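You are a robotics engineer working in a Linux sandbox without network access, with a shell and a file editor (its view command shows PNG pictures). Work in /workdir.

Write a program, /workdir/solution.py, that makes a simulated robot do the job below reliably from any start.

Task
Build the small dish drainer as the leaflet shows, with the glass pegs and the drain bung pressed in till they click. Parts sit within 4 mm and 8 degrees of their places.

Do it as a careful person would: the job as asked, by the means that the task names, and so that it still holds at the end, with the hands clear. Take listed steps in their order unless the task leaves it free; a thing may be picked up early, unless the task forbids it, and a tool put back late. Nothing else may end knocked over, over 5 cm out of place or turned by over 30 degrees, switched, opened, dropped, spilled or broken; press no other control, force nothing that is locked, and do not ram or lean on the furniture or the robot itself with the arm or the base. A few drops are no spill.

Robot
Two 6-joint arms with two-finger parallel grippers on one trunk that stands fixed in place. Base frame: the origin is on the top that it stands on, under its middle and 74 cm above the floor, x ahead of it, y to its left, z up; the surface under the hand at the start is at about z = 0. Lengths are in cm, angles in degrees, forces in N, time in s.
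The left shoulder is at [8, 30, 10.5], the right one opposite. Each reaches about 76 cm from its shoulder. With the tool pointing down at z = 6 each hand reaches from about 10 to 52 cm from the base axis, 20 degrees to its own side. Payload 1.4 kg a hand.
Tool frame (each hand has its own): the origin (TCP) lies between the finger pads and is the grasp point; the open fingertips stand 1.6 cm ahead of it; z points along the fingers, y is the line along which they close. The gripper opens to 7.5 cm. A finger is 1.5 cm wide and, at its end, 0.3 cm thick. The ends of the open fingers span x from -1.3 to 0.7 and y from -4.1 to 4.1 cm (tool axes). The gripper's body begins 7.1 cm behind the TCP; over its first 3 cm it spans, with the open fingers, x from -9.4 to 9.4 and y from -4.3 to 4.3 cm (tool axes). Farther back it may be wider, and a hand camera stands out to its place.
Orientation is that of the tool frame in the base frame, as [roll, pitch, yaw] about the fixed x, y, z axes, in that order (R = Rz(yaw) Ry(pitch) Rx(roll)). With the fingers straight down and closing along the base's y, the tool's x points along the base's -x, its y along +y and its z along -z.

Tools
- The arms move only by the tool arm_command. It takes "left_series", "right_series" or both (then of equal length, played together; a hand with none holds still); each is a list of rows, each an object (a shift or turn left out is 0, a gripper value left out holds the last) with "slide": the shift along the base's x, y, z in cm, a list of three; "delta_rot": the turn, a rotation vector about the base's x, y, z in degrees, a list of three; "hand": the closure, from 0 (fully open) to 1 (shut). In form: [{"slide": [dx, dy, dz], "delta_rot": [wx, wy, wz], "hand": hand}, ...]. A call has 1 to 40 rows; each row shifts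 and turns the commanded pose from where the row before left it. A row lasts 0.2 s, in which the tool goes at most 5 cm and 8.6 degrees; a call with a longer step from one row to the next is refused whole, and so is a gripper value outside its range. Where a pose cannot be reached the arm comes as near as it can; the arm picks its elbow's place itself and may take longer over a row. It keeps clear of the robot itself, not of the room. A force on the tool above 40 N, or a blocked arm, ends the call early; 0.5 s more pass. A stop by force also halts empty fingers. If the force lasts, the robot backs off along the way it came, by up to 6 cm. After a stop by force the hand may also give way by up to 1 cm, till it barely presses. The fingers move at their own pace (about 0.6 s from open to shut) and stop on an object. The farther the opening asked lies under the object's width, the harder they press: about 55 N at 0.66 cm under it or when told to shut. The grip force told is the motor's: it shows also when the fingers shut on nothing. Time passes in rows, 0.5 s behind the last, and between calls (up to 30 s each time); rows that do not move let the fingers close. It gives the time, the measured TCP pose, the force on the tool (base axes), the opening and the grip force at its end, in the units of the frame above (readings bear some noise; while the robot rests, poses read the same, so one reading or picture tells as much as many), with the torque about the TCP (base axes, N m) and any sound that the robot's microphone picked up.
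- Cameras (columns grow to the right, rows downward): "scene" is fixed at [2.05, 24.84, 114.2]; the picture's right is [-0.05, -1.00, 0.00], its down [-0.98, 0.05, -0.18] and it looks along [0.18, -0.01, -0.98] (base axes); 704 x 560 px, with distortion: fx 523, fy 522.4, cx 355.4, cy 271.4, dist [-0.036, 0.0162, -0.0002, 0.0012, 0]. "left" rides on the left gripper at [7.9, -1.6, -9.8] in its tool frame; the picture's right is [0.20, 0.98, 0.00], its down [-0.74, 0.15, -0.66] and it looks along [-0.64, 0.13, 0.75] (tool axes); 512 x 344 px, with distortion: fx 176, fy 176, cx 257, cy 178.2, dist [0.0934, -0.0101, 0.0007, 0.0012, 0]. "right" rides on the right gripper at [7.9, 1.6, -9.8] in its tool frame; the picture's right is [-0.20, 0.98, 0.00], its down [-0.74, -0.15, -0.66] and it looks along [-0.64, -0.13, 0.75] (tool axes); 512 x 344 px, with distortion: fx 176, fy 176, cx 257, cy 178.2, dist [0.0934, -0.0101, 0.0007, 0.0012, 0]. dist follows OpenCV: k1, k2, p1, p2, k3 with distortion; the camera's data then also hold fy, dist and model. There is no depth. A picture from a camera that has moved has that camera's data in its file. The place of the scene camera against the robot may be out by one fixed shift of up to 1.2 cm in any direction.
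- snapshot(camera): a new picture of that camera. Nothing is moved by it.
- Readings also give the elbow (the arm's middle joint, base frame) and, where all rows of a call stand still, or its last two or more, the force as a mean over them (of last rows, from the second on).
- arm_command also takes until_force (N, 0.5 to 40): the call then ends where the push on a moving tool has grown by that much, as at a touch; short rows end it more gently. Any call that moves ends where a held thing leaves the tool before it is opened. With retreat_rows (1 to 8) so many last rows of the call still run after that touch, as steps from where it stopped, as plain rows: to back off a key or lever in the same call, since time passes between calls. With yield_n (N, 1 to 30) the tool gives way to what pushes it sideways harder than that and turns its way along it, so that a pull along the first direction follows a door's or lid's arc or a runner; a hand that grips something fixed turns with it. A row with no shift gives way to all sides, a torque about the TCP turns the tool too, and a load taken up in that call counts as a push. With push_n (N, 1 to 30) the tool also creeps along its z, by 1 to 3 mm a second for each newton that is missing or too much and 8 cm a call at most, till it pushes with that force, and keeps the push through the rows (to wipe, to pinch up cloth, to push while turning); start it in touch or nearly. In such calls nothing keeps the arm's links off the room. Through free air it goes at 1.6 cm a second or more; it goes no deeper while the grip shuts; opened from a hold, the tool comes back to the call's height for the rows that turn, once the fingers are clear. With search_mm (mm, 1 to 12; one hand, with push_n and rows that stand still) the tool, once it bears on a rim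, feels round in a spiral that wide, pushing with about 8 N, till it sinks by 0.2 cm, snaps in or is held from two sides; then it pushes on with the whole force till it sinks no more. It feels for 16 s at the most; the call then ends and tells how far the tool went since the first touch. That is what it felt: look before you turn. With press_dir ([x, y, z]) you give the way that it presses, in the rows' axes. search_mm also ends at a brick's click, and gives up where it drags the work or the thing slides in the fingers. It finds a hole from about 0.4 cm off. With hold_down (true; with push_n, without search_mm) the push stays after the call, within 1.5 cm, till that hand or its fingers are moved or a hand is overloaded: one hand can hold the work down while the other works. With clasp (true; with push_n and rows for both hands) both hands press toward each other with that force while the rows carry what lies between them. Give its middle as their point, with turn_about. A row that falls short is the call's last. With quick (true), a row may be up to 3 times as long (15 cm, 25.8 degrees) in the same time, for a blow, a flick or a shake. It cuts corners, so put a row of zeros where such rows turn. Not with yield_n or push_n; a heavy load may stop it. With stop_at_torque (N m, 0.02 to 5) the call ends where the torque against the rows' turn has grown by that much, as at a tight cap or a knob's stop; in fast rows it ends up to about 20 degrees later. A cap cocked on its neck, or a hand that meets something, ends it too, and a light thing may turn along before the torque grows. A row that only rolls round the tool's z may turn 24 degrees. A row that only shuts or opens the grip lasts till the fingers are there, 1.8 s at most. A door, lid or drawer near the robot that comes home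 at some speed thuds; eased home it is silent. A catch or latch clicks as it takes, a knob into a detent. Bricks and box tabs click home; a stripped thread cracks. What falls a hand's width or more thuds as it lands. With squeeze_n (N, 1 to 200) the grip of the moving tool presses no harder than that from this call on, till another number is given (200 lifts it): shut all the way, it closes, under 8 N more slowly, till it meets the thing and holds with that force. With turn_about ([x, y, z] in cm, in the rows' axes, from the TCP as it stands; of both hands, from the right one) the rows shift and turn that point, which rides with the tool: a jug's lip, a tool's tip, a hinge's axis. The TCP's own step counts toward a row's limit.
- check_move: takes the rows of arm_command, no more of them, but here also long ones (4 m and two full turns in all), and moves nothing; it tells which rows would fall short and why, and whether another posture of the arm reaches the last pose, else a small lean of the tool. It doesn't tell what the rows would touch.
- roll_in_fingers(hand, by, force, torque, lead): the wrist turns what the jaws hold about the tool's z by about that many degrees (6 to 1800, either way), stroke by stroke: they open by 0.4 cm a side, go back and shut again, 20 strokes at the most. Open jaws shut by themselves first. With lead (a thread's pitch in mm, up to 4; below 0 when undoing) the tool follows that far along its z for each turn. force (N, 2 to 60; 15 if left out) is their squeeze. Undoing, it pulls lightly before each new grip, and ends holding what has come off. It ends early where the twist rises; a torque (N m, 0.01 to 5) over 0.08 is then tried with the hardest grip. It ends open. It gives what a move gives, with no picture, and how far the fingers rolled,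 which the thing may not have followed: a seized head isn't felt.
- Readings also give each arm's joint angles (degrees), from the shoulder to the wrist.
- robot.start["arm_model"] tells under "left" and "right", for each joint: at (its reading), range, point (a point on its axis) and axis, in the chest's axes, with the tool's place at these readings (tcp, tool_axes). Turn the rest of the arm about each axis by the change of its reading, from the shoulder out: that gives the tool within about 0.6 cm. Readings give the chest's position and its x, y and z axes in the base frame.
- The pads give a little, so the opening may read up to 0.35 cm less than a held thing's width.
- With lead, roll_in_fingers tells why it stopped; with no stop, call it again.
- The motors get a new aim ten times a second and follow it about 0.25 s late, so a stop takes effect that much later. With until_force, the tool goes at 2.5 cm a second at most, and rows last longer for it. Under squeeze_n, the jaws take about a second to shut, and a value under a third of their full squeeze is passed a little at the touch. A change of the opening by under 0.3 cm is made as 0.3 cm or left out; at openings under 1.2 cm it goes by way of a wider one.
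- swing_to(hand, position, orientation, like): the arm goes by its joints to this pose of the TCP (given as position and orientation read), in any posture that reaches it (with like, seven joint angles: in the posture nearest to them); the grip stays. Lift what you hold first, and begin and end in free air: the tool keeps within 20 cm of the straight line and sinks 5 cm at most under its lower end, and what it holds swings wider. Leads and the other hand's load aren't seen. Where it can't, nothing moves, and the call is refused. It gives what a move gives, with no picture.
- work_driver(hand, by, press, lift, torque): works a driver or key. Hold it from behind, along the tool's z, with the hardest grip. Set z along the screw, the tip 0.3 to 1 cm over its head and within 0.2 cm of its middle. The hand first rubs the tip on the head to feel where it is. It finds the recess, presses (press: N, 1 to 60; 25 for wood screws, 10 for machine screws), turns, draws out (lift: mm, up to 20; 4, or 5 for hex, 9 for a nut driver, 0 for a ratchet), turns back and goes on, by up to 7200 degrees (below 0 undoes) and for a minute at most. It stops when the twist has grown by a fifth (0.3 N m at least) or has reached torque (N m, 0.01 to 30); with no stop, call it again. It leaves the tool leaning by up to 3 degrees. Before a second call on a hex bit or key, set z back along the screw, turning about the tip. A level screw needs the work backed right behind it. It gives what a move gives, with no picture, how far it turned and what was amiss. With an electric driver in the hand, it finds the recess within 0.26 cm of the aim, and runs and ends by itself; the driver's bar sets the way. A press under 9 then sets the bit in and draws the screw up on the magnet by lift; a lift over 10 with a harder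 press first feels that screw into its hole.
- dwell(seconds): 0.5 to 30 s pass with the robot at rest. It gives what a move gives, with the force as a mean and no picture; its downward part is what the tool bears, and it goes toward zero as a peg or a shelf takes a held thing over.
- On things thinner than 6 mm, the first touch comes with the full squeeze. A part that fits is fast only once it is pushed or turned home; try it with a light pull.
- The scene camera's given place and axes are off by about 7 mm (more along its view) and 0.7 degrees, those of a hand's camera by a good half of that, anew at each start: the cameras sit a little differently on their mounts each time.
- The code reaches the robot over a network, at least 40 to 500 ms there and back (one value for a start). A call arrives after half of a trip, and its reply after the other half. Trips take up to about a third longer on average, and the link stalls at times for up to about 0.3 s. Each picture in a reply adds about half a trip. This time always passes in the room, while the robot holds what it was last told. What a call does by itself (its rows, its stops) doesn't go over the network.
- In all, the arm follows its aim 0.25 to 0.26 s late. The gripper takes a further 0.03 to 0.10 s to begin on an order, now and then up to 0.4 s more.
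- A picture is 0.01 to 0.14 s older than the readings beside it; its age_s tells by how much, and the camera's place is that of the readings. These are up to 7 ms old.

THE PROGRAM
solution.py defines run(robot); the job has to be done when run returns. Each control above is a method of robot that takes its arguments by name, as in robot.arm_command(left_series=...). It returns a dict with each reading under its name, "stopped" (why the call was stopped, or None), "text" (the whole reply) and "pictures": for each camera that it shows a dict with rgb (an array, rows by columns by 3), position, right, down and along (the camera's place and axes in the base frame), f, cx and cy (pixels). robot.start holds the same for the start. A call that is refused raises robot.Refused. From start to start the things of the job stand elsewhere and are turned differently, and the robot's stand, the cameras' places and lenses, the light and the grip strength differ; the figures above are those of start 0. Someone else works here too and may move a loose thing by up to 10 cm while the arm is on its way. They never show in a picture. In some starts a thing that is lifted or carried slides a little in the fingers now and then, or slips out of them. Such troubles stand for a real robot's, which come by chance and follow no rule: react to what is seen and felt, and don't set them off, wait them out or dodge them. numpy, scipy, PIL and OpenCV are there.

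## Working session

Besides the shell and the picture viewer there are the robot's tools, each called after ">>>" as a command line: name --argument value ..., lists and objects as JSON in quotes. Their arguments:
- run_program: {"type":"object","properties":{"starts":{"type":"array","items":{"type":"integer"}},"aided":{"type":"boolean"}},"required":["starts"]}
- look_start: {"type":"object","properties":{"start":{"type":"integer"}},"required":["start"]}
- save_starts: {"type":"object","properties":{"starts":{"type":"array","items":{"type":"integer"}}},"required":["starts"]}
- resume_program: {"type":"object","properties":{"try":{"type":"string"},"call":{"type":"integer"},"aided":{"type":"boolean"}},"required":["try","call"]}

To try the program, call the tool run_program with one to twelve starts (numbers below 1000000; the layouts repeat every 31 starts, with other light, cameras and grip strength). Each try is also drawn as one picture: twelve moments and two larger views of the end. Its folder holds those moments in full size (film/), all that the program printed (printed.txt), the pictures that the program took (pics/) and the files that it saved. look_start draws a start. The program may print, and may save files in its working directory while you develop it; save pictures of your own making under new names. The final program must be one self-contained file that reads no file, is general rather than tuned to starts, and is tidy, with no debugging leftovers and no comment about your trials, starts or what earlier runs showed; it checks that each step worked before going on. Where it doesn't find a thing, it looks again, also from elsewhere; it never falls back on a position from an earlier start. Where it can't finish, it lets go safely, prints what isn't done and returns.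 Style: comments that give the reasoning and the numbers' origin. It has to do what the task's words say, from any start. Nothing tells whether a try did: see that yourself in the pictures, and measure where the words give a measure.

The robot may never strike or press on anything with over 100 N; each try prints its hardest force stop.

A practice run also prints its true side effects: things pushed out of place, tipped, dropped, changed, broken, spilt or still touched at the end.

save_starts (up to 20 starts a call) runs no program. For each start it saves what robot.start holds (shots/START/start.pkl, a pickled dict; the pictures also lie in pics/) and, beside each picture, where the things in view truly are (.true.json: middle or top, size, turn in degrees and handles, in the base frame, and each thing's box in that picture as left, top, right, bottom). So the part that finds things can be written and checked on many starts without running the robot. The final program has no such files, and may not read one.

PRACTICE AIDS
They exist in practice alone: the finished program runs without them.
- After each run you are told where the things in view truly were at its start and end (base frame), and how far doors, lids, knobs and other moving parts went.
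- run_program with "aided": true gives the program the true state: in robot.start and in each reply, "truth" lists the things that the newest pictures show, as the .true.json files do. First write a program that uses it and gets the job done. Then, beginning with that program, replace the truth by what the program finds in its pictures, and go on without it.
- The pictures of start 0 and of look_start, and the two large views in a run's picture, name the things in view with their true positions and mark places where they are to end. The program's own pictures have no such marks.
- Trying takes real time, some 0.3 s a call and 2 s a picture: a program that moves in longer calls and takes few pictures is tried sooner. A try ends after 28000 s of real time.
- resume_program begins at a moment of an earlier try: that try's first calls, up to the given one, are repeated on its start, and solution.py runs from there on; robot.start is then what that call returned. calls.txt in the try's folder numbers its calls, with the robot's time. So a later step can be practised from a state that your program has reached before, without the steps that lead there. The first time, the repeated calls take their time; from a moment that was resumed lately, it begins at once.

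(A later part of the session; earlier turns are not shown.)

View /workdir/v/m.png

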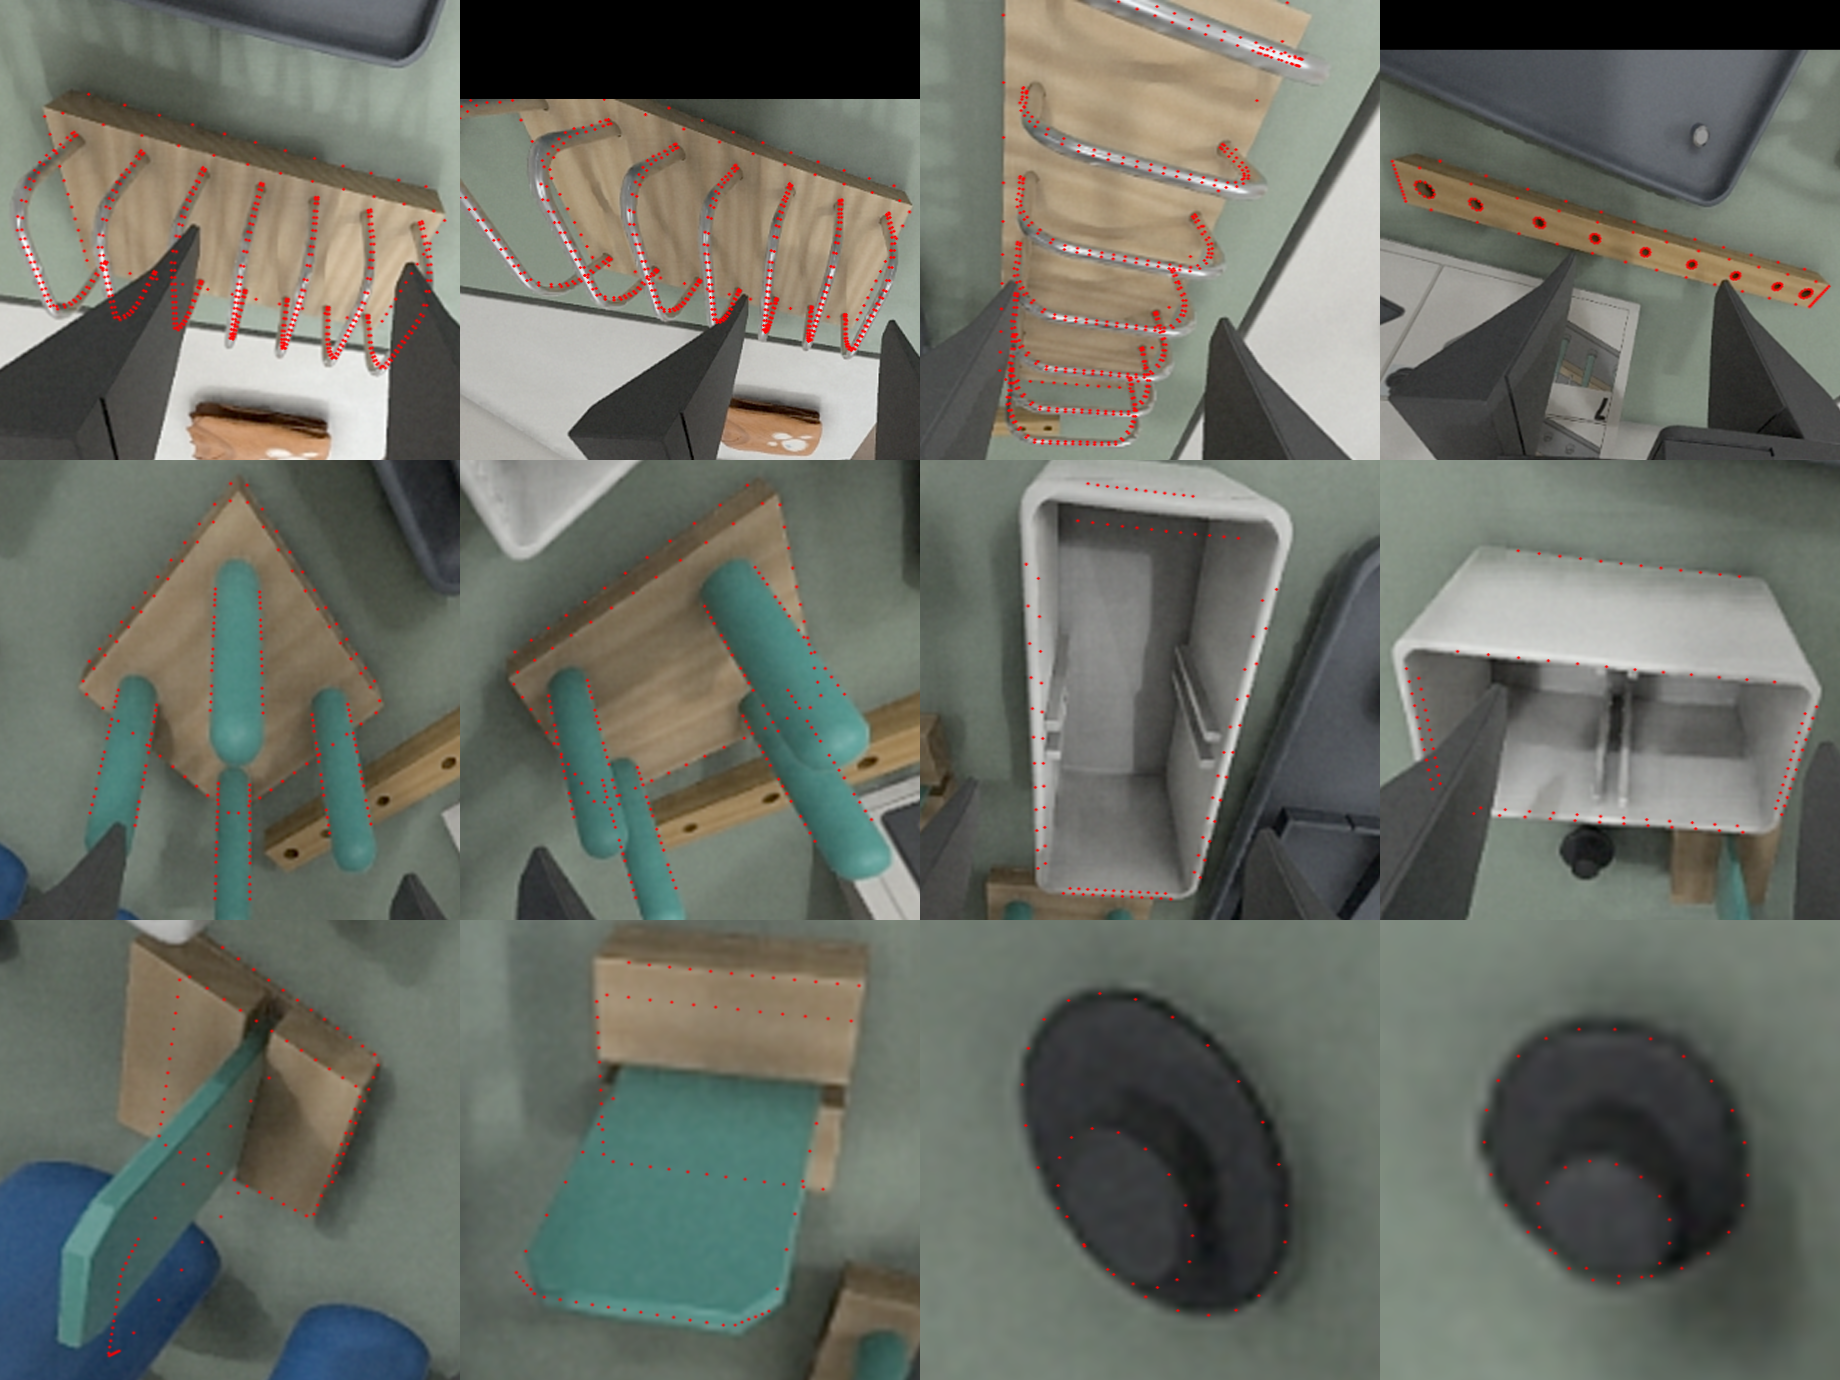

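```bash
cd /workdir && ls && wc -l *.py
```

```text
T1.pkl
T2.pkl
T3.pkl
arm1.py
base0.py
base1.py
base2.py
cal1.py
ctl1.py
devlib.py
fing.pkl
fing0.py
fing1.py
geo0.py
gridv.py
kin.py
mont.py
pics
runs
shots
show.py
solution.py
start0
v
vis0.py
zoom.py
   36 arm1.py
   31 base0.py
   47 base1.py
   21 base2.py
   89 cal1.py
   10 ctl1.py
   26 devlib.py
   13 fing0.py
   47 fing1.py
   26 geo0.py
    8 gridv.py
   48 kin.py
   17 mont.py
    9 show.py
   84 solution.py
  127 vis0.py
    9 zoom.py
  648 total
```

```bash
cd /workdir && cat kin.py devlib.py vis0.py
```

```text
import numpy as np, pickle
from scipy.spatial.transform import Rotation as Rot
def rv(v): return Rot.from_rotvec(v).as_matrix()
def RM(rpy): return Rot.from_euler('xyz',rpy,degrees=True).as_matrix()
def Rz(a): return Rot.from_euler('z',a,degrees=True).as_matrix()
def Ry(a): return Rot.from_euler('y',a,degrees=True).as_matrix()
def Rx(a): return Rot.from_euler('x',a,degrees=True).as_matrix()
def down(yaw=0,pitch=0): return Rz(yaw)@Ry(-pitch)@np.diag([-1.,1,-1])
class Kin:
    def __init__(s,start,side):
        m=start['arm_model'][side]; k=[0,1,3,4,5,6]
        s.at=np.array(m['at'])[k]; s.rng=np.array(m['range'])[k]
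        c=np.array(start['chest position'])
        s.pt=np.array(m['point'])[k]+c; s.ax=np.array(m['axis'])[k]; s.ax/=np.linalg.norm(s.ax,axis=1)[:,None]
        s.p0=np.array(m['tcp'])+c; s.R0=Rot.from_matrix(np.array(m['tool_axes']).T).as_matrix()
    def fk(s,q,jac=False):
        R=np.eye(3);t=np.zeros(3);P=[];A=[]
        for i in range(6):
            P.append(R@s.pt[i]+t);A.append(R@s.ax[i])
            Q=rv(s.ax[i]*np.radians(q[i]-s.at[i]))
            t=t+R@(s.pt[i]-Q@s.pt[i]);R=R@Q
        p=R@s.p0+t
        if jac:
            A=np.array(A);P=np.array(P)
            return p,R@s.R0,np.vstack([np.cross(A,p-P).T,A.T]),P
        return p,R@s.R0
    def ik(s,p,R,q=None):
        if q is None:
            q=s.at.copy(); q[0]=np.degrees(np.arctan2(p[1]-s.pt[0][1],p[0]-s.pt[0][0]))*s.ax[0][2]
        q=np.array(q,float)
        for it in range(60):
            p1,R1,J,_=s.fk(q,True)
            e=np.r_[p-p1,Rot.from_matrix(R@R1.T).as_rotvec()*10];J[3:]*=10
            if np.abs(e).max()<1e-3: break
            d=np.degrees(np.linalg.solve(J.T@J+0.05*np.eye(6),J.T@e))
            q+=d*min(1,20/np.abs(d).max())
        return q,np.linalg.norm(e),np.min(np.minimum(q-s.rng[:,0],s.rng[:,1]-q))
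if __name__=='__main__':
    st=pickle.load(open('shots/0/start.pkl','rb'));K=Kin(st,'left')
    print(K.fk([-52.2,33.1,52.9,70.9,89.7,-2.8])[0],'33.94, 66.31, 16.48')
    print(K.fk([12.9,1.7,93.7,63.8,78.2,-29.1])[0],'37.58, 21.42, 16.63')
    for yaw,pitch in [(0,0),(90,0),(0,10),(0,20)]:
        print('yaw',yaw,'pitch',pitch,' r:',list(range(8,56,4)))
        for z in [1,3,6,9,12,15,18,21,24,27]:
            o=[]
            for r in range(8,56,4):
                q,e,m=K.ik(np.array([6+r,30,z]),down(yaw,pitch)); o.append('%4d'%m if e<.05 else '   x')
            print('%3d'%z,''.join(o))
class Dev:
    def __init__(s,robot,side='left'):
        s.r=robot;s.side=side;st=robot.start
        s.p=np.array(st[side+'_position']);s.R=RM(st[side+'_orientation']);s.log=[];s.last=st
        s.K=Kin(st,side) if 'arm_model' in st else None
    def rows(s,p,R,step=3,turn=7,n=None):
        d=np.array(p)-s.p; w=Rot.from_matrix(R@s.R.T).as_rotvec(degrees=True)
        n=n or int(max(np.linalg.norm(d)/step,np.linalg.norm(w)/turn))+1
        s.p=np.array(p,float);s.R=R
        return [{'slide':list(d/n),'delta_rot':list(w/n)} for i in range(n)]
    def cmd(s,rows,**k):
        r=s.r.arm_command(**{s.side+'_series':rows},**k);s.last=r
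        extra=[l for l in r['text'].split('\n') if not l.startswith(('left_','right_','chest','t:','left joints','right joints'))]
        print('t',r['t'],'cmd',s.p.round(2),'got',r[s.side+'_position'],r[s.side+'_orientation'],'F',r[s.side+'_contact_force'],'open',r[s.side+'_opening'],r['stopped'],extra)
        s.log.append(dict(kind='move',cp=s.p.copy(),cR=s.R.copy(),**{k:v for k,v in r.items() if k!='pictures'}))
        return r
    def go(s,p,R,step=3,**k):
        if s.K:
            q,e,m=s.K.ik(np.array(p,float),R)
            if e>.05 or m<1: print('UNREACHABLE',p,q.round(),e,m); return None
        return s.cmd(s.rows(p,R,step),**k)
    def snap(s,c=None,tag=''):
        r=s.r.snapshot(camera=c or s.side)
        s.log.append(dict(kind='pic',tag=tag,cam=c or s.side,pic=r['pictures'][c or s.side],truth=r.get('truth'),read={k:v for k,v in s.last.items() if k not in('pictures','truth')}))
        return r
    def save(s): pickle.dump(s.log,open('log.pkl','wb'))
# offline measuring tool: edge samples, fit of poses and of shape parameters
import numpy as np,cv2,pickle
from kin import *
def unit(v): return v/np.maximum(np.linalg.norm(v,axis=-1,keepdims=True),1e-9)
def T4(R=None,t=(0,0,0)):
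    T=np.eye(4);T[:3,3]=t
    if R is not None:T[:3,:3]=R
    return T
def twist(x): return T4(rv(np.asarray(x[3:6],float)),x[:3])
def tr(T,P): return P@T[:3,:3].T+T[:3,3]
inv=np.linalg.inv
def campose(pic): return T4(Rot.from_matrix(np.array([pic['right'],pic['down'],pic['along']]).T).as_matrix(),pic['position'])
def pix(pic,X):
    z=np.maximum(X[...,2],1e-3); x=X[...,0]/z;y=X[...,1]/z
    k1,k2,p1,p2,k3=pic['dist'];r2=np.minimum(x*x+y*y,5);f=1+k1*r2+k2*r2**2+k3*r2**3
    return np.stack([pic['f']*(x*f+2*p1*x*y+p2*(r2+2*x*x))+pic['cx'],pic['fy']*(y*f+p1*(r2+2*y*y)+2*p2*x*y)+pic['cy']],-1)
Z=np.array([0,0,1.])
class E:
    "rows: P3 T3 A3 B3 r kind"
    def __init__(s): s.l=[];s.names=[]
    def add(s,P,T,A=0,B=0,r=0,k=0,name=''):
        o=np.zeros((len(P),15));o[:,:3]=P;o[:,3:6]=T;o[:,6:9]=A;o[:,9:12]=B;o[:,12]=r;o[:,13]=k
        if name not in s.names:s.names.append(name)
        o[:,14]=s.names.index(name);s.l.append(o)
    def line(s,a,b,n,**k):
        a=np.array(a,float);b=np.array(b,float);t=(np.arange(n)+.5)/n
        s.add(a+t[:,None]*(b-a),unit(b-a),**k)
    def rod(s,a,b,n,r,**k): s.line(a,b,n,r=r,**k);s.line(b,a,n,r=r,**k)
    def circle(s,c,R,n,side=False,**k):
        a=(np.arange(n)+.5)*2*np.pi/n;o=np.stack([np.cos(a),np.sin(a),0*a],1)
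        if side:k['A']=o*side
        s.add(np.array(c)+R*o,np.cross(Z,o),**k)
    def arr(s): return np.vstack(s.l)
# kind: 0 any, 1 left side (seen from above: inside of a ccw loop) brighter, -1 darker
def place(S,Tco):
    "edge samples in the camera frame"
    P=tr(Tco,S[:,:3]);R=Tco[:3,:3];T=S[:,3:6]@R.T
    side=unit(np.cross(P,T))
    d=np.linalg.norm(P,axis=1,keepdims=True)
    P=P+S[:,12:13]*side
    a=((S[:,6:9]@R.T)*P).sum(1)/d[:,0];b=((S[:,9:12]@R.T)*P).sum(1)/d[:,0]
    noA=~S[:,6:9].any(1);noB=~S[:,9:12].any(1)
    vis=(noA&noB)|(a<-.02)|(b<-.02)
    return P,T,vis
def finger_mask(shape=(344,512)):
    m=np.zeros(shape,np.uint8)
    cv2.fillPoly(m,[np.array([[206,130],[130,180],[65,238],[105,344],[430,344],[425,280],[380,212],[308,146],[296,160],[290,252],[255,252],[250,275],[190,270],[215,150]])],1)
    return m
def measure(pic,S,Tco,R=6,mask=None,sig=None):
    P,T,vis=place(S,Tco)
    u=pix(pic,P);t=unit(pix(pic,P+.01*T)-u);n=np.stack([-t[:,1],t[:,0]],1)
    h,w=pic['rgb'].shape[:2]
    ok=vis&(P[:,2]>2)&(u[:,0]>3)&(u[:,0]<w-4)&(u[:,1]>3)&(u[:,1]<h-4)
    if mask is not None: ok&=mask[np.clip(u[:,1],0,h-1).astype(int),np.clip(u[:,0],0,w-1).astype(int)]==0
    i=np.where(ok)[0]
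    if len(i)==0:return i,np.zeros((0,2)),np.zeros((0,2)),np.zeros(0)
    if 'g' not in pic: pic['g']=cv2.GaussianBlur(pic['rgb'].astype(np.float32),(0,0),.6)
    s=np.arange(-R-1,R+1.01,.5)
    prof=0
    for o in(-.8,0,.8):
        m=(u[i,None]+o*t[i,None]+s[None,:,None]*n[i,None]).astype(np.float32)
        prof=prof+cv2.remap(pic['g'],m[...,0],m[...,1],cv2.INTER_CUBIC,borderMode=cv2.BORDER_REPLICATE)/3
    g=prof[:,2:]-prof[:,:-2];s=s[1:-1];k=S[i,13][:,None]
    lum=g.mean(2)
    resp=np.where(k==0,np.linalg.norm(g,axis=2)/1.73,np.where(np.abs(k)==1,-k*lum,np.where(np.abs(k)==2,-k/2*(g[...,0]-g[...,2])*1.5,-k/3*(g[...,1]-.3*g[...,0]-.7*g[...,2])*3)))
    pk=(resp[:,1:-1]>=resp[:,2:])&(resp[:,1:-1]>resp[:,:-2])&(resp[:,1:-1]>1.5)
    sc=np.where(pk,np.sqrt(np.maximum(resp[:,1:-1],0))*np.exp(-.5*(s[1:-1]/(sig or R))**2),0)
    j=sc.argmax(1)+1;a=np.arange(len(i));good=sc.max(1)>0
    y0,y1,y2=resp[a,j-1],resp[a,j],resp[a,j+1]
    d=s[j]+.25*(y0-y2)/np.minimum(y0-2*y1+y2,-1e-6)
    return i[good],(u[i]+d[:,None]*n[i])[good],n[i][good],np.minimum(y1/6,1)[good]
def resid(pic,S,Tco,m):
    i,uu,n,w=m
    return ((pix(pic,place(S[i],Tco)[0])-uu)*n).sum(1)
def fit(pic,S,Tco,mask=None,sched=(14,10,7,5,3,2,2),prior=(2,.08),centre=(0,0,15)):
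    T0=Tco;C=T4(None,centre);Ci=inv(C);x=np.zeros(6);W=np.diag([prior[0]**-2]*3+[prior[1]**-2]*3)
    f=lambda x:C@twist(x)@Ci@T0
    for R in sched:
        m=measure(pic,S,f(x),R,mask)
        if len(m[0])<8:break
        for it in range(3):
            r=resid(pic,S,f(x),m);J=np.stack([(resid(pic,S,f(x+1e-4*e),m)-r)/1e-4 for e in np.eye(6)],1)
            c=R/4;w=m[3]/(1+(r/c)**2)/max(c,.5)**2
            H=J.T@(J*w[:,None])+W
            x=x-np.linalg.solve(H,J.T@(w*r)+W@x)
    m=measure(pic,S,f(x),2,mask);r=resid(pic,S,f(x),m)
    return f(x),m,r
def draw(pic,items,s=3,mask=None):
    im=cv2.resize((255*(pic['rgb'][:,:,::-1]/255.)**.7).astype(np.uint8),None,fx=s,fy=s,interpolation=cv2.INTER_CUBIC)
    for S,Tco in items:
        P,T,vis=place(S,Tco);u=pix(pic,P)
        for p in u[vis&(P[:,2]>2)]:
            if abs(p).max()<2000: cv2.circle(im,(int((p[0]+.5)*s*16-8),int((p[1]+.5)*s*16-8)),14,(0,0,255),-1,cv2.LINE_AA,4)
    return im
def bundle(build,p,free,views,sched,rigid=1.,verbose=True):
    "views: list of [pic,Tco,mask]; refines p and every Tco"
    p=dict(p);n=len(free)
    for R in sched:
        e=build(p);S=e.arr();Sd=[build({**p,k:p[k]+1e-4}).arr() for k in free]
        H=np.zeros((n+6*len(views),)*2);g=np.zeros(len(H));rs=[];nm=[]
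        for k,(pic,T,M) in enumerate(views):
            m=measure(pic,S,T,R,M);r=resid(pic,S,T,m);rs.append(r);nm.append(S[m[0],14])
            if not len(r):continue
            J=np.stack([(resid(pic,s_,T,m)-r)/1e-4 for s_ in Sd]+[(resid(pic,S,twist(1e-4*e_)@T,m)-r)/1e-4 for e_ in np.eye(6)],1)
            w=m[3]/(1+(r/(R/4))**2);ix=np.r_[:n,n+6*k:n+6*k+6];H[np.ix_(ix,ix)]+=J.T@(J*w[:,None]);g[ix]+=J.T@(w*r)
        H+=np.diag([3.]*n+[rigid,rigid,rigid,100*rigid,100*rigid,100*rigid]*len(views));d=-np.linalg.solve(H,g)
        for k,v in zip(free,d):p[k]+=v
        for k,v in enumerate(views):v[1]=twist(d[n+6*k:n+6*k+6])@v[1]
    r=np.concatenate(rs);nm=np.concatenate(nm)
    if verbose:
        print({k:round(float(v),3) for k,v in p.items()})
        print(' | '.join('%s %d %.2f %.2f'%(n_,(nm==k).sum(),np.median(r[nm==k]),np.median(abs(r[nm==k]))) for k,n_ in enumerate(e.names) if (nm==k).any()))
    return p
def ray(pic,u):
    K=np.array([[pic['f'],0,pic['cx']],[0,pic['fy'],pic['cy']],[0,0,1]])
    x=cv2.undistortPointsIter(np.array([[u]],float),K,np.array(pic['dist'],float),None,None,(3,50,1e-8))[0,0]
    return unit(np.r_[x,1])
def tri(rays):
    A=0;b=0
    for o,d in rays: M=np.eye(3)-np.outer(d,d);A=A+M;b=b+M@o
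    X=np.linalg.solve(A,b);return X,max(np.linalg.norm(np.cross(X-o,d)) for o,d in rays)
def nominal_mount(side):
    Ms=[]
    for s in range(31):
        st=pickle.load(open(f'shots/{s}/start.pkl','rb'))
        Ms.append(inv(T4(RM(st[side+'_orientation']),st[side+'_position']))@campose(st['pictures'][side]))
    M=np.mean(Ms,0);return T4(Rot.from_matrix(M[:3,:3]).as_matrix(),M[:3,3])
```

View /workdir/start0/pics/000_scene.png

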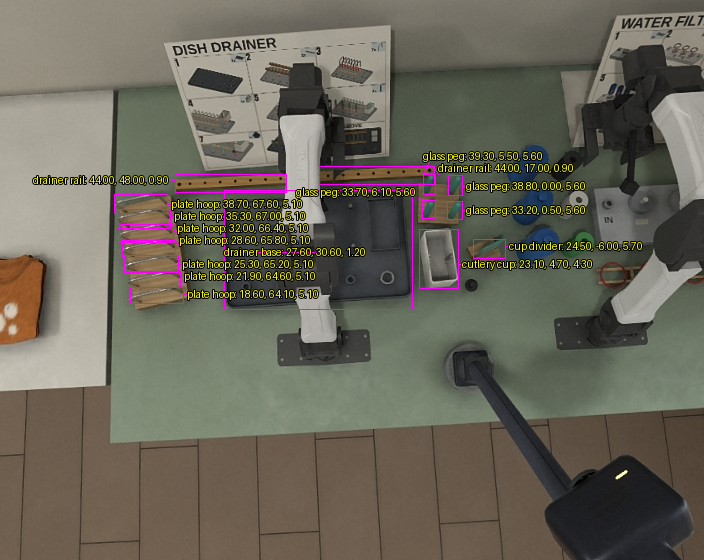

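```bash
cd /workdir && cat cal1.py base2.py base0.py fing1.py show.py zoom.py mont.py
```

```text
from vis0 import *
from show import pics
from mont import mont
st=pickle.load(open('shots/1/start.pkl','rb'));K=Kin(st,'left');MN=nominal_mount('left')
def calibrated(e):
    Tt=campose(e['pic'])@inv(MN);q=K.ik(Tt[:3,3],Tt[:3,:3],np.array(e['read']['left_joint angles'])[[0,1,3,4,5,6]])[0]
    p,R=K.fk(q+[0.88,0,0.01,0.59,0.65,-2.19])
    return T4(R,p)@twist(np.r_[-0.51,0.12,0.03,np.radians([-0.36,0.18,0.01])])@MN
A=pics('runs/005_start1');B=pics('runs/008_start1');M=finger_mask()
def solve(build,p,free,views,sched,sv=(.12,.005)):
    "build(p)->(E,Two). views: log entries; each may stray a little from its calibrated pose"
    p=dict(p);n=len(free);V=[(e['pic'],inv(calibrated(e))) for e in views];X=np.zeros((len(V),6));W=np.array([sv[0]]*3+[sv[1]]*3)**-2.
    for R in sched:
        e,Tw=build(p);S=e.arr();D=[build({**p,k:p[k]+1e-4}) for k in free];D=[(a.arr(),b) for a,b in D]
        H=np.zeros((n+6*len(V),)*2);g=np.zeros(len(H));rs=[];nm=[]
        for k,(pic,Tc) in enumerate(V):
            T=twist(X[k])@Tc;m=measure(pic,S,T@Tw,R,M);r=resid(pic,S,T@Tw,m);rs.append(r);nm.append(S[m[0],14]);ix=np.r_[:n,n+6*k:n+6*k+6]
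            if len(r):
                J=np.stack([(resid(pic,a,T@b,m)-r)/1e-4 for a,b in D]+[(resid(pic,S,twist(X[k]+1e-4*e_)@Tc@Tw,m)-r)/1e-4 for e_ in np.eye(6)],1)
                w=m[3]/(1+(r/(R/4))**2)/max(R/3,.7)**2;H[np.ix_(ix,ix)]+=J.T@(J*w[:,None]);g[ix]+=J.T@(w*r)
            H[ix[n:],ix[n:]]+=W;g[ix[n:]]+=W*X[k]
        H[range(n),range(n)]+=5;d=-np.linalg.solve(H,g)
        for k,v in zip(free,d):p[k]+=v
        X+=d[n:].reshape(-1,6)
    e,Tw=build(p)
    if sched:
        r=np.concatenate(rs);nm=np.concatenate(nm);print({k:round(float(v),3) for k,v in p.items()})
        print(' | '.join('%s %d %.2f %.2f'%(n_,(nm==k).sum(),np.median(r[nm==k]),np.median(abs(r[nm==k]))) for k,n_ in enumerate(e.names) if (nm==k).any()))
    out=[]
    for k,(pic,Tc) in enumerate(V):
        T=twist(X[k])@Tc@Tw;u=pix(pic,place(e.arr(),T)[0]);lo=np.clip(u.min(0)-8,0,[500,330]);hi=np.clip(u.max(0)+8,12,[512,344]);c=(lo+hi)/2;w=max(hi-lo)/2
        s=230/w;im=draw(pic,[(e.arr(),T)],s);im=cv2.warpAffine(im,np.array([[1,0,230-c[0]*s],[0,1,230-c[1]*s]]),(460,460));out.append(im)
    return p,out
def box(e,c,a,b,z0,z1,k,step=.5,name='box'):
    C=np.array([[-a,-b,0],[a,-b,0],[a,b,0],[-a,b,0]])+[c[0],c[1],0]
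    for i in range(4):
        P,Q=C[i],C[(i+1)%4];o=np.cross(unit(Q-P),Z);n=int(round(np.linalg.norm(Q-P),0)/step)+2
        e.line(P+Z*z1,Q+Z*z1,(12,12)[i%2],A=-o,k=k,name=name+'far');e.line(P+Z*z1,Q+Z*z1,12,A=o,k=1,name=name+'near');e.line(P+Z*z0,Q+Z*z0,12,A=o,k=k,name=name+'foot')
W=lambda p:T4(Rz(p['yaw']*10),(p['x'],p['y'],0))
def holder(p):
    e=E();box(e,(0,0),p['a'],p['b'],0,p['h'],2)
    C=np.array([(p['y0'],p['h']),(p['y1'],3.5),(p['y2'],5),(p['y3'],6.3),(p['y4'],7.4),(p['y5'],8.3),(3,p['z6']),(2,p['z7']),(1,p['z8']),(0,p['z9'])])
    C=np.vstack([C*[-1,1],C[-2::-1]])
    for i in range(7):
        for a,b in zip(C,C[1:]):e.rod(((i-3)*p['pitch'],*a),((i-3)*p['pitch'],*b),2,p['r'],name='hoop')
    return e,W(p)
def rail(p):
    e=E();box(e,(0,0),p['a'],p['b'],0,p['h'],2)
    for i in range(7):e.circle(((i-3)*p['pitch'],0,p['h']),p['r'],10,k=-1,name='hole')
    for s in(-1,1):e.circle((s*p['e'],0,p['h']),p['R'],12,k=-1,name='end')
    return e,W(p)
def pegs(p):
    e=E();box(e,(0,0),p['a'],p['b'],0,p['h'],2)
    for x in(-p['s'],p['s']):
        for y in(-p['s'],p['s']):
            for z,r in((2.5,'r0'),(4.5,'r1'),(6.5,'r2'),(8.5,'r3')):e.rod((x,y,z-.8),(x,y,z+.8),4,p[r],k=-2,name=r)
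    return e,W(p)
def cup(p):
    e=E()
    for w,z,k,nm in((0,8.5,1,'O'),(p['w'],8.5,-1,'I'),(p['in'],0,1,'foot')):
        a,b=p['a']-w,p['b']-w;C=np.array([[-a,-b,z],[a,-b,z],[a,b,z],[-a,b,z]])
        for i in range(4):
            t=unit(C[(i+1)%4]-C[i]);o=np.cross(t,Z);e.line(C[i]+t*.7,C[(i+1)%4]-t*.7,12,k=k,A={'O':-o,'I':0,'foot':o}[nm],name=nm)
    return e,W(p)
def divider(p):
    e=E();box(e,(0,0),p['a'],p['b'],0,p['h'],2)
    for s in(-1,1):
        y=s*.2
        for a,b in(((2.45,2.5),(2.45,10.9-p['c'])),((2.45,10.9-p['c']),(2.45-p['c'],10.9)),((2.45-p['c'],10.9),(0,10.9))):
            for m in(-1,1):e.line((m*a[0],y,a[1]),(m*b[0],y,b[1]),6,A=(0,s,0),name='plate')
    return e,W(p)
def bung(p):
    e=E();e.circle((0,0,p['zf']),1.4,24,k=-1,name='flange');e.circle((0,0,2.5),p['rk'],16,name='knob');return e,W(p)
if __name__=='__main__':
    S=(8,8,6,6,4,4,3,3,2,2,2,2);o=[]
    p=dict(x=22.85,y=63.05,yaw=-.5,a=12.2,b=6.3,h=2.0,pitch=3.4,r=.3,y0=4.5,y1=4.5,y2=4.55,y3=4.55,y4=4.3,y5=3.8,z6=8.9,z7=9.3,z8=9.45,z9=9.5)
    o+=solve(holder,p,list(p),[B[i] for i in(2,3,4,5,6,7,8,9)]+[A[24]],S)[1][:5:2]
    p=dict(x=42.9,y=47.7,yaw=-8.8,a=13.7,b=1.1,h=1.8,pitch=3.4,r=.37,R=.5,e=12.6)
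    o+=solve(rail,p,list(p),[A[i] for i in(25,26,27,28,29,30,19,0)],S)[1][:1]
    p=dict(x=35.7,y=3.5,yaw=-9,a=4.4,b=4.4,h=1.6,s=2.8,r0=.8,r1=.77,r2=.72,r3=.68)
    o+=solve(pegs,p,list(p),[B[i] for i in(18,17,19,20,22,24)]+[A[31]],S)[1][:4:3]
    p={'x':19.4,'y':4.5,'yaw':-8.7,'a':2.8,'b':5.5,'w':.25,'in':0}
    o+=solve(cup,p,list(p),[B[i] for i in(23,24,21,22)]+[A[i] for i in(31,32,33,34)],S)[1][:2]
    p=dict(x=25.8,y=-5.5,yaw=-8.3,a=3.3,b=2.,h=2.,c=.8)
    o+=solve(divider,p,list(p),[B[i] for i in(18,21,20,22,23)]+[A[i] for i in(32,33,34)],S)[1][:2]
    X=tri([(calibrated(e)[:3,3],calibrated(e)[:3,:3]@ray(e['pic'],u)) for e,u in((A[33],(191,54)),(A[34],(217,156)))])[0]
    p=dict(x=X[0],y=X[1],yaw=0,zf=1.,rk=.7)
    o+=solve(bung,p,['x','y','zf','rk'],[B[i] for i in(20,22,21,23)]+[A[i] for i in(31,33,34)],S)[1][:2]
    mont(o,'v/m.png',4,1,False,1)
from base0 import *
import base0
L=pics('runs/005_start1');M=finger_mask()
p,T=pickle.load(open('T2.pkl','rb'));ids=list(T)
s=.965
for k in p:
    if k not in('hx','hy','rr'):p[k]*=s
for i in ids:T[i][:3,3]*=s
p.update(fo=0.,fzz=0.)
def base(p):
    e=base0.base(p)
    for a in e.l:
        if a[0,14]==1:a[:,:3]+=a[:,6:9]*p['fo']+Z*p['fzz']
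    return e
V=[[L[i]['pic'],T[i],M] for i in ids]
for k in p:
    if k in('sy','gy','py0','py1','fy'):p[k]+=.25
for v in V:v[1]=v[1]@T4(None,(0,-.25,0))
p=bundle(base,p,[k for k in p if k not in('hx','hy','floor','rr','fo','fzz','rz')],V,(10,10,10,8,8,6,6,4,4,3,3,2,2,2,2,2))
pickle.dump((p,{i:v[1] for i,v in zip(ids,V)}),open('T3.pkl','wb'))
mont([draw(V[k][0],[(base(p).arr(),V[k][1])],2)[:400] for k in (2,5,9,18)],'v/m.png',2,1,False,1)
from vis0 import *
from show import pics
from mont import mont
P0=dict(rz=1.3,rr=.25,hx=20.,hy=12.,floor=.6,px0=-16.6,px1=8.8,py0=0.,py1=9.2,pz=2.2,pr=.36,sx0=-15.,sx1=7.5,sy=-8.2,sz=2.0,sR=1.05,sr=.52,
 gx=15.5,gy=-8.2,gz=1.1,gR=1.5,gr=1.05,fx=15.5,fy=4.4,fa=3.25,fb=5.95,fw=.3,fz=1.8)
def base(p):
    p=type('p',(),p);e=E()
    a,b=p.hx-p.rr,p.hy-p.rr;z=p.rz-p.rr;c=1.5
    for A,B,n in(((-a+c,-b),(a-c,-b),50),((a,-b+c),(a,b-c),30),((a-c,b),(-a+c,b),50),((-a,b-c),(-a,-b+c),30)):
        t=unit(np.array(B+(0,))-np.array(A+(0,)));o=np.cross(t,Z)
        e.line(A+(z,),B+(z,),n,r=p.rr,A=-o,k=-3,name='rim')
        e.line(np.array(A+(0,))+o*p.rr,np.array(B+(0,))+o*p.rr,n,A=o,k=-3,name='foot')
    for x in(p.px0,p.px1):
        for y in(p.py0,p.py1): e.circle((x,y,p.pz),p.pr,10,k=1,name='pin')
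    for x in np.linspace(p.sx0,p.sx1,4):
        e.circle((x,p.sy,p.sz-.1),p.sr,14,k=-1,name='hole');e.circle((x,p.sy,p.sz),p.sR,20,k=1,name='boss')
    e.circle((p.gx,p.gy,p.gz),p.gR,24,k=1,name='ringO');e.circle((p.gx,p.gy,p.gz),p.gr,18,k=-1,name='ringI')
    for w,k,nm in((0,1,'frameO'),(p.fw,-1,'frameI')):
        a,b=p.fa-w,p.fb-w;C=np.array([[-a,-b,0],[a,-b,0],[a,b,0],[-a,b,0]])+[p.fx,p.fy,p.fz]
        for i in range(4):
            o=np.cross(unit(C[(i+1)%4]-C[i]),Z)
            e.line(C[i],C[(i+1)%4],(10,18)[i%2],k=k,A=o*k,name=nm)
    return e
if __name__=='__main__':
    L=pics('runs/005_start1');M=finger_mask();p=dict(P0);Two=T4(Rz(-91),(26.7,31.4,0))
    ids=[0,1,2,3,7,8,9,10,11,12,13,14,15,16,17,18,20,21,22,23]
    T={i:inv(campose(L[i]['pic']))@Two for i in ids}
    for i in ids:
        T[i],m,r=fit(L[i]['pic'],base(p).arr(),T[i],M,(20,20,14,14,10,7,5,3,2,2));print(i,len(r),(abs(r)<1).sum(),np.median(abs(r)).round(2))
    pickle.dump(T,open('T1.pkl','wb'))
    mont([draw(L[i]['pic'],[(base(p).arr(),T[i])],1)[:260] for i in ids],'v/m.png',4,1,False,1)
from vis0 import *
from show import pics
from mont import mont
np.set_printoptions(precision=3,suppress=True,linewidth=200)
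F0=dict(xn=.72,ya=.2,za=1.1,yk=.66,zk=-1.5,y2=2.38,z2=-5.5,xf0=-1.1,yf0=0.,xf1=-3.6,yf1=.3,yn=0.4,xt=.5,zt=1.5)
def fingers(p,op):
    p=type('p',(),p);e=E()
    for s in(-1,1):
        def ln(a,b,n,flip,**k):
            a=np.array(a)*[1,s,1]+[0,s*op/2,0];b=np.array(b)*[1,s,1]+[0,s*op/2,0]
            a,b=a+.08*(b-a),b+.08*(a-b)
            if flip*s<0:a,b=b,a
            e.line(a,b,n,k=-1,**k)
        ln((p.xn,p.ya,1.0),(p.xn,p.yk,-1.5),14,-1,name='tipO')
        ln((p.xn,p.yk+.0,p.zk),(p.xn,p.y2,-5.3),30,-1,name='out')
        ln((p.xf0,p.yf0,.8),(p.xf1,p.yf1,-3.5),24,1,A=(0,-s,0),name='far')
        ln((p.xn,0,1.),(p.xn,0,-1.5),10,1,A=(0,s,0),name='nearI')
        a=np.array([p.xt,s*op/2+s*.04,p.zt]);b=a+[0,s*.1,0]
        e.line(*((b,a) if s>0 else (a,b)),2,k=-1,name='end')
    return e
if __name__=='__main__':
    L=pics('runs/008_start1');MN={s:nominal_mount(s) for s in('left','right')}
    G=[]
    for s in range(31):
        st=pickle.load(open(f'shots/{s}/start.pkl','rb'))
        for c in('left','right'):G.append([c,np.zeros(6),[(st['pictures'][c],7.5)]])
    G[2][2]+=[(L[i]['pic'],o) for i,o in zip(range(10,15),(7.5,5.625,3.75,2.25,1.125))];G[3][2]+=[(L[i]['pic'],7.5) for i in(25,26,27,28)]
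    p=dict(F0);free=['xn','ya','yk','zk','y2','xf0','yf0','xf1','yf1','zt'];n=len(free)
    Tc=lambda c,x:inv(twist(x)@MN[c])
    W=np.array([.25]*3+[.004]*3)**-2.
    for it,R in enumerate((16,16,12,12,8,8,5,5,3,3,2,2,2,2)):
        H=np.zeros((n+6*len(G),)*2);g=np.zeros(len(H));rs=[];cache={}
        for k,(c,x,views) in enumerate(G):
            ix=np.r_[:n,n+6*k:n+6*k+6]
            for pic,o in views:
                if o not in cache:cache[o]=fingers(p,o).arr(),[fingers({**p,a:p[a]+1e-4},o).arr() for a in free]
                S,Sd=cache[o];T=Tc(c,x);m=measure(pic,S,T,R);r=resid(pic,S,T,m);rs.append(r)
                J=np.stack([(resid(pic,s_,T,m)-r)/1e-4 for s_ in Sd]+[(resid(pic,S,Tc(c,x+1e-4*e_),m)-r)/1e-4 for e_ in np.eye(6)],1)
                w=m[3]/(1+(r/(R/4))**2)/max(R/4,.5)**2;H[np.ix_(ix,ix)]+=J.T@(J*w[:,None]);g[ix]+=J.T@(w*r)
            H[ix[n:],ix[n:]]+=W;g[ix[n:]]+=W*x
        H[range(n),range(n)]+=3 if it>1 else 1e4;d=-np.linalg.solve(H,g)
        for a,v in zip(free,d):p[a]+=v
        for k,v in enumerate(G):v[1]=v[1]+d[n+6*k:n+6*k+6]
    print({k:round(float(v),3) for k,v in p.items()},np.median(abs(np.concatenate(rs))))
    X=np.array([v[1] for v in G])*[1,1,1,57.3,57.3,57.3];print(X[:12],X[::2].mean(0),X[1::2].mean(0),X.std(0),abs(X).max(0),sep='\n')
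    pickle.dump(p,open('fing.pkl','wb'))
    mont([draw(G[k][2][j][0],[(fingers(p,G[k][2][j][1]).arr(),Tc(G[k][0],G[k][1]))],3)[390:840,300:1200] for k,j in((2,1),(2,4),(3,0),(10,0))],'v/m.png',2,1,False,1)
import sys,pickle
from mont import *
def pics(run): return [e for e in pickle.load(open(f'{run}/log.pkl','rb')) if e['kind']=='pic']
if __name__=='__main__':
    L=pics(sys.argv[1]); ids=eval(sys.argv[4]) if len(sys.argv)>4 else range(len(L))
    ims=[]
    for i in ids:
        im=L[i]['pic']['rgb'][:,:,::-1].copy(); cv2.putText(im,f"{i} {L[i]['tag']}",(4,im.shape[0]-6),0,0.45,(0,255,255),1); ims.append(im)
    mont(ims,'v/m.png',int(sys.argv[2]),float(sys.argv[3]),False)
from show import *
def zoom(L,items,r=40,s=6,cols=4,gamma=0.65):
    ims=[]
    for i,x,y in items:
        im=L[i]['pic']['rgb'][:,:,::-1] if isinstance(L[i],dict) else L[i]
        im=cv2.copyMakeBorder(np.ascontiguousarray(im),r,r,r,r,0)[y:y+2*r,x:x+2*r]
        im=cv2.resize((255*(im/255.)**gamma).astype(np.uint8),None,fx=s,fy=s,interpolation=cv2.INTER_CUBIC)
        cv2.putText(im,f'{i} {x},{y}',(4,14),0,0.5,(0,255,255),1);ims.append(im)
    mont(ims,'v/m.png',cols,1,False,1)
import sys,cv2,numpy as np
def mont(files,out,cols=2,scale=2.0,rot=True,gamma=0.8,crop=None):
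    ims=[]
    for f in files:
        im=cv2.imread(f) if isinstance(f,str) else f
        if crop: im=im[crop[1]:crop[3],crop[0]:crop[2]]
        if rot: im=im[::-1,::-1]
        im=(255*(im/255.)**gamma).astype(np.uint8)
        im=cv2.resize(im,None,fx=scale,fy=scale,interpolation=cv2.INTER_CUBIC)
        if isinstance(f,str): cv2.putText(im,f.split('/')[-1],(4,14),0,0.45,(0,255,255),1)
        ims.append(im)
    h=max(i.shape[0] for i in ims);w=max(i.shape[1] for i in ims)
    ims=[cv2.copyMakeBorder(i,0,h-i.shape[0],0,w-i.shape[1],0) for i in ims]
    while len(ims)%cols: ims.append(np.zeros_like(ims[0]))
    cv2.imwrite(out,np.vstack([np.hstack(ims[i:i+cols]) for i in range(0,len(ims),cols)]))
if __name__=='__main__':
    mont(sys.argv[4:],'v/m.png',int(sys.argv[1]),float(sys.argv[2]),sys.argv[3]=='r')
```

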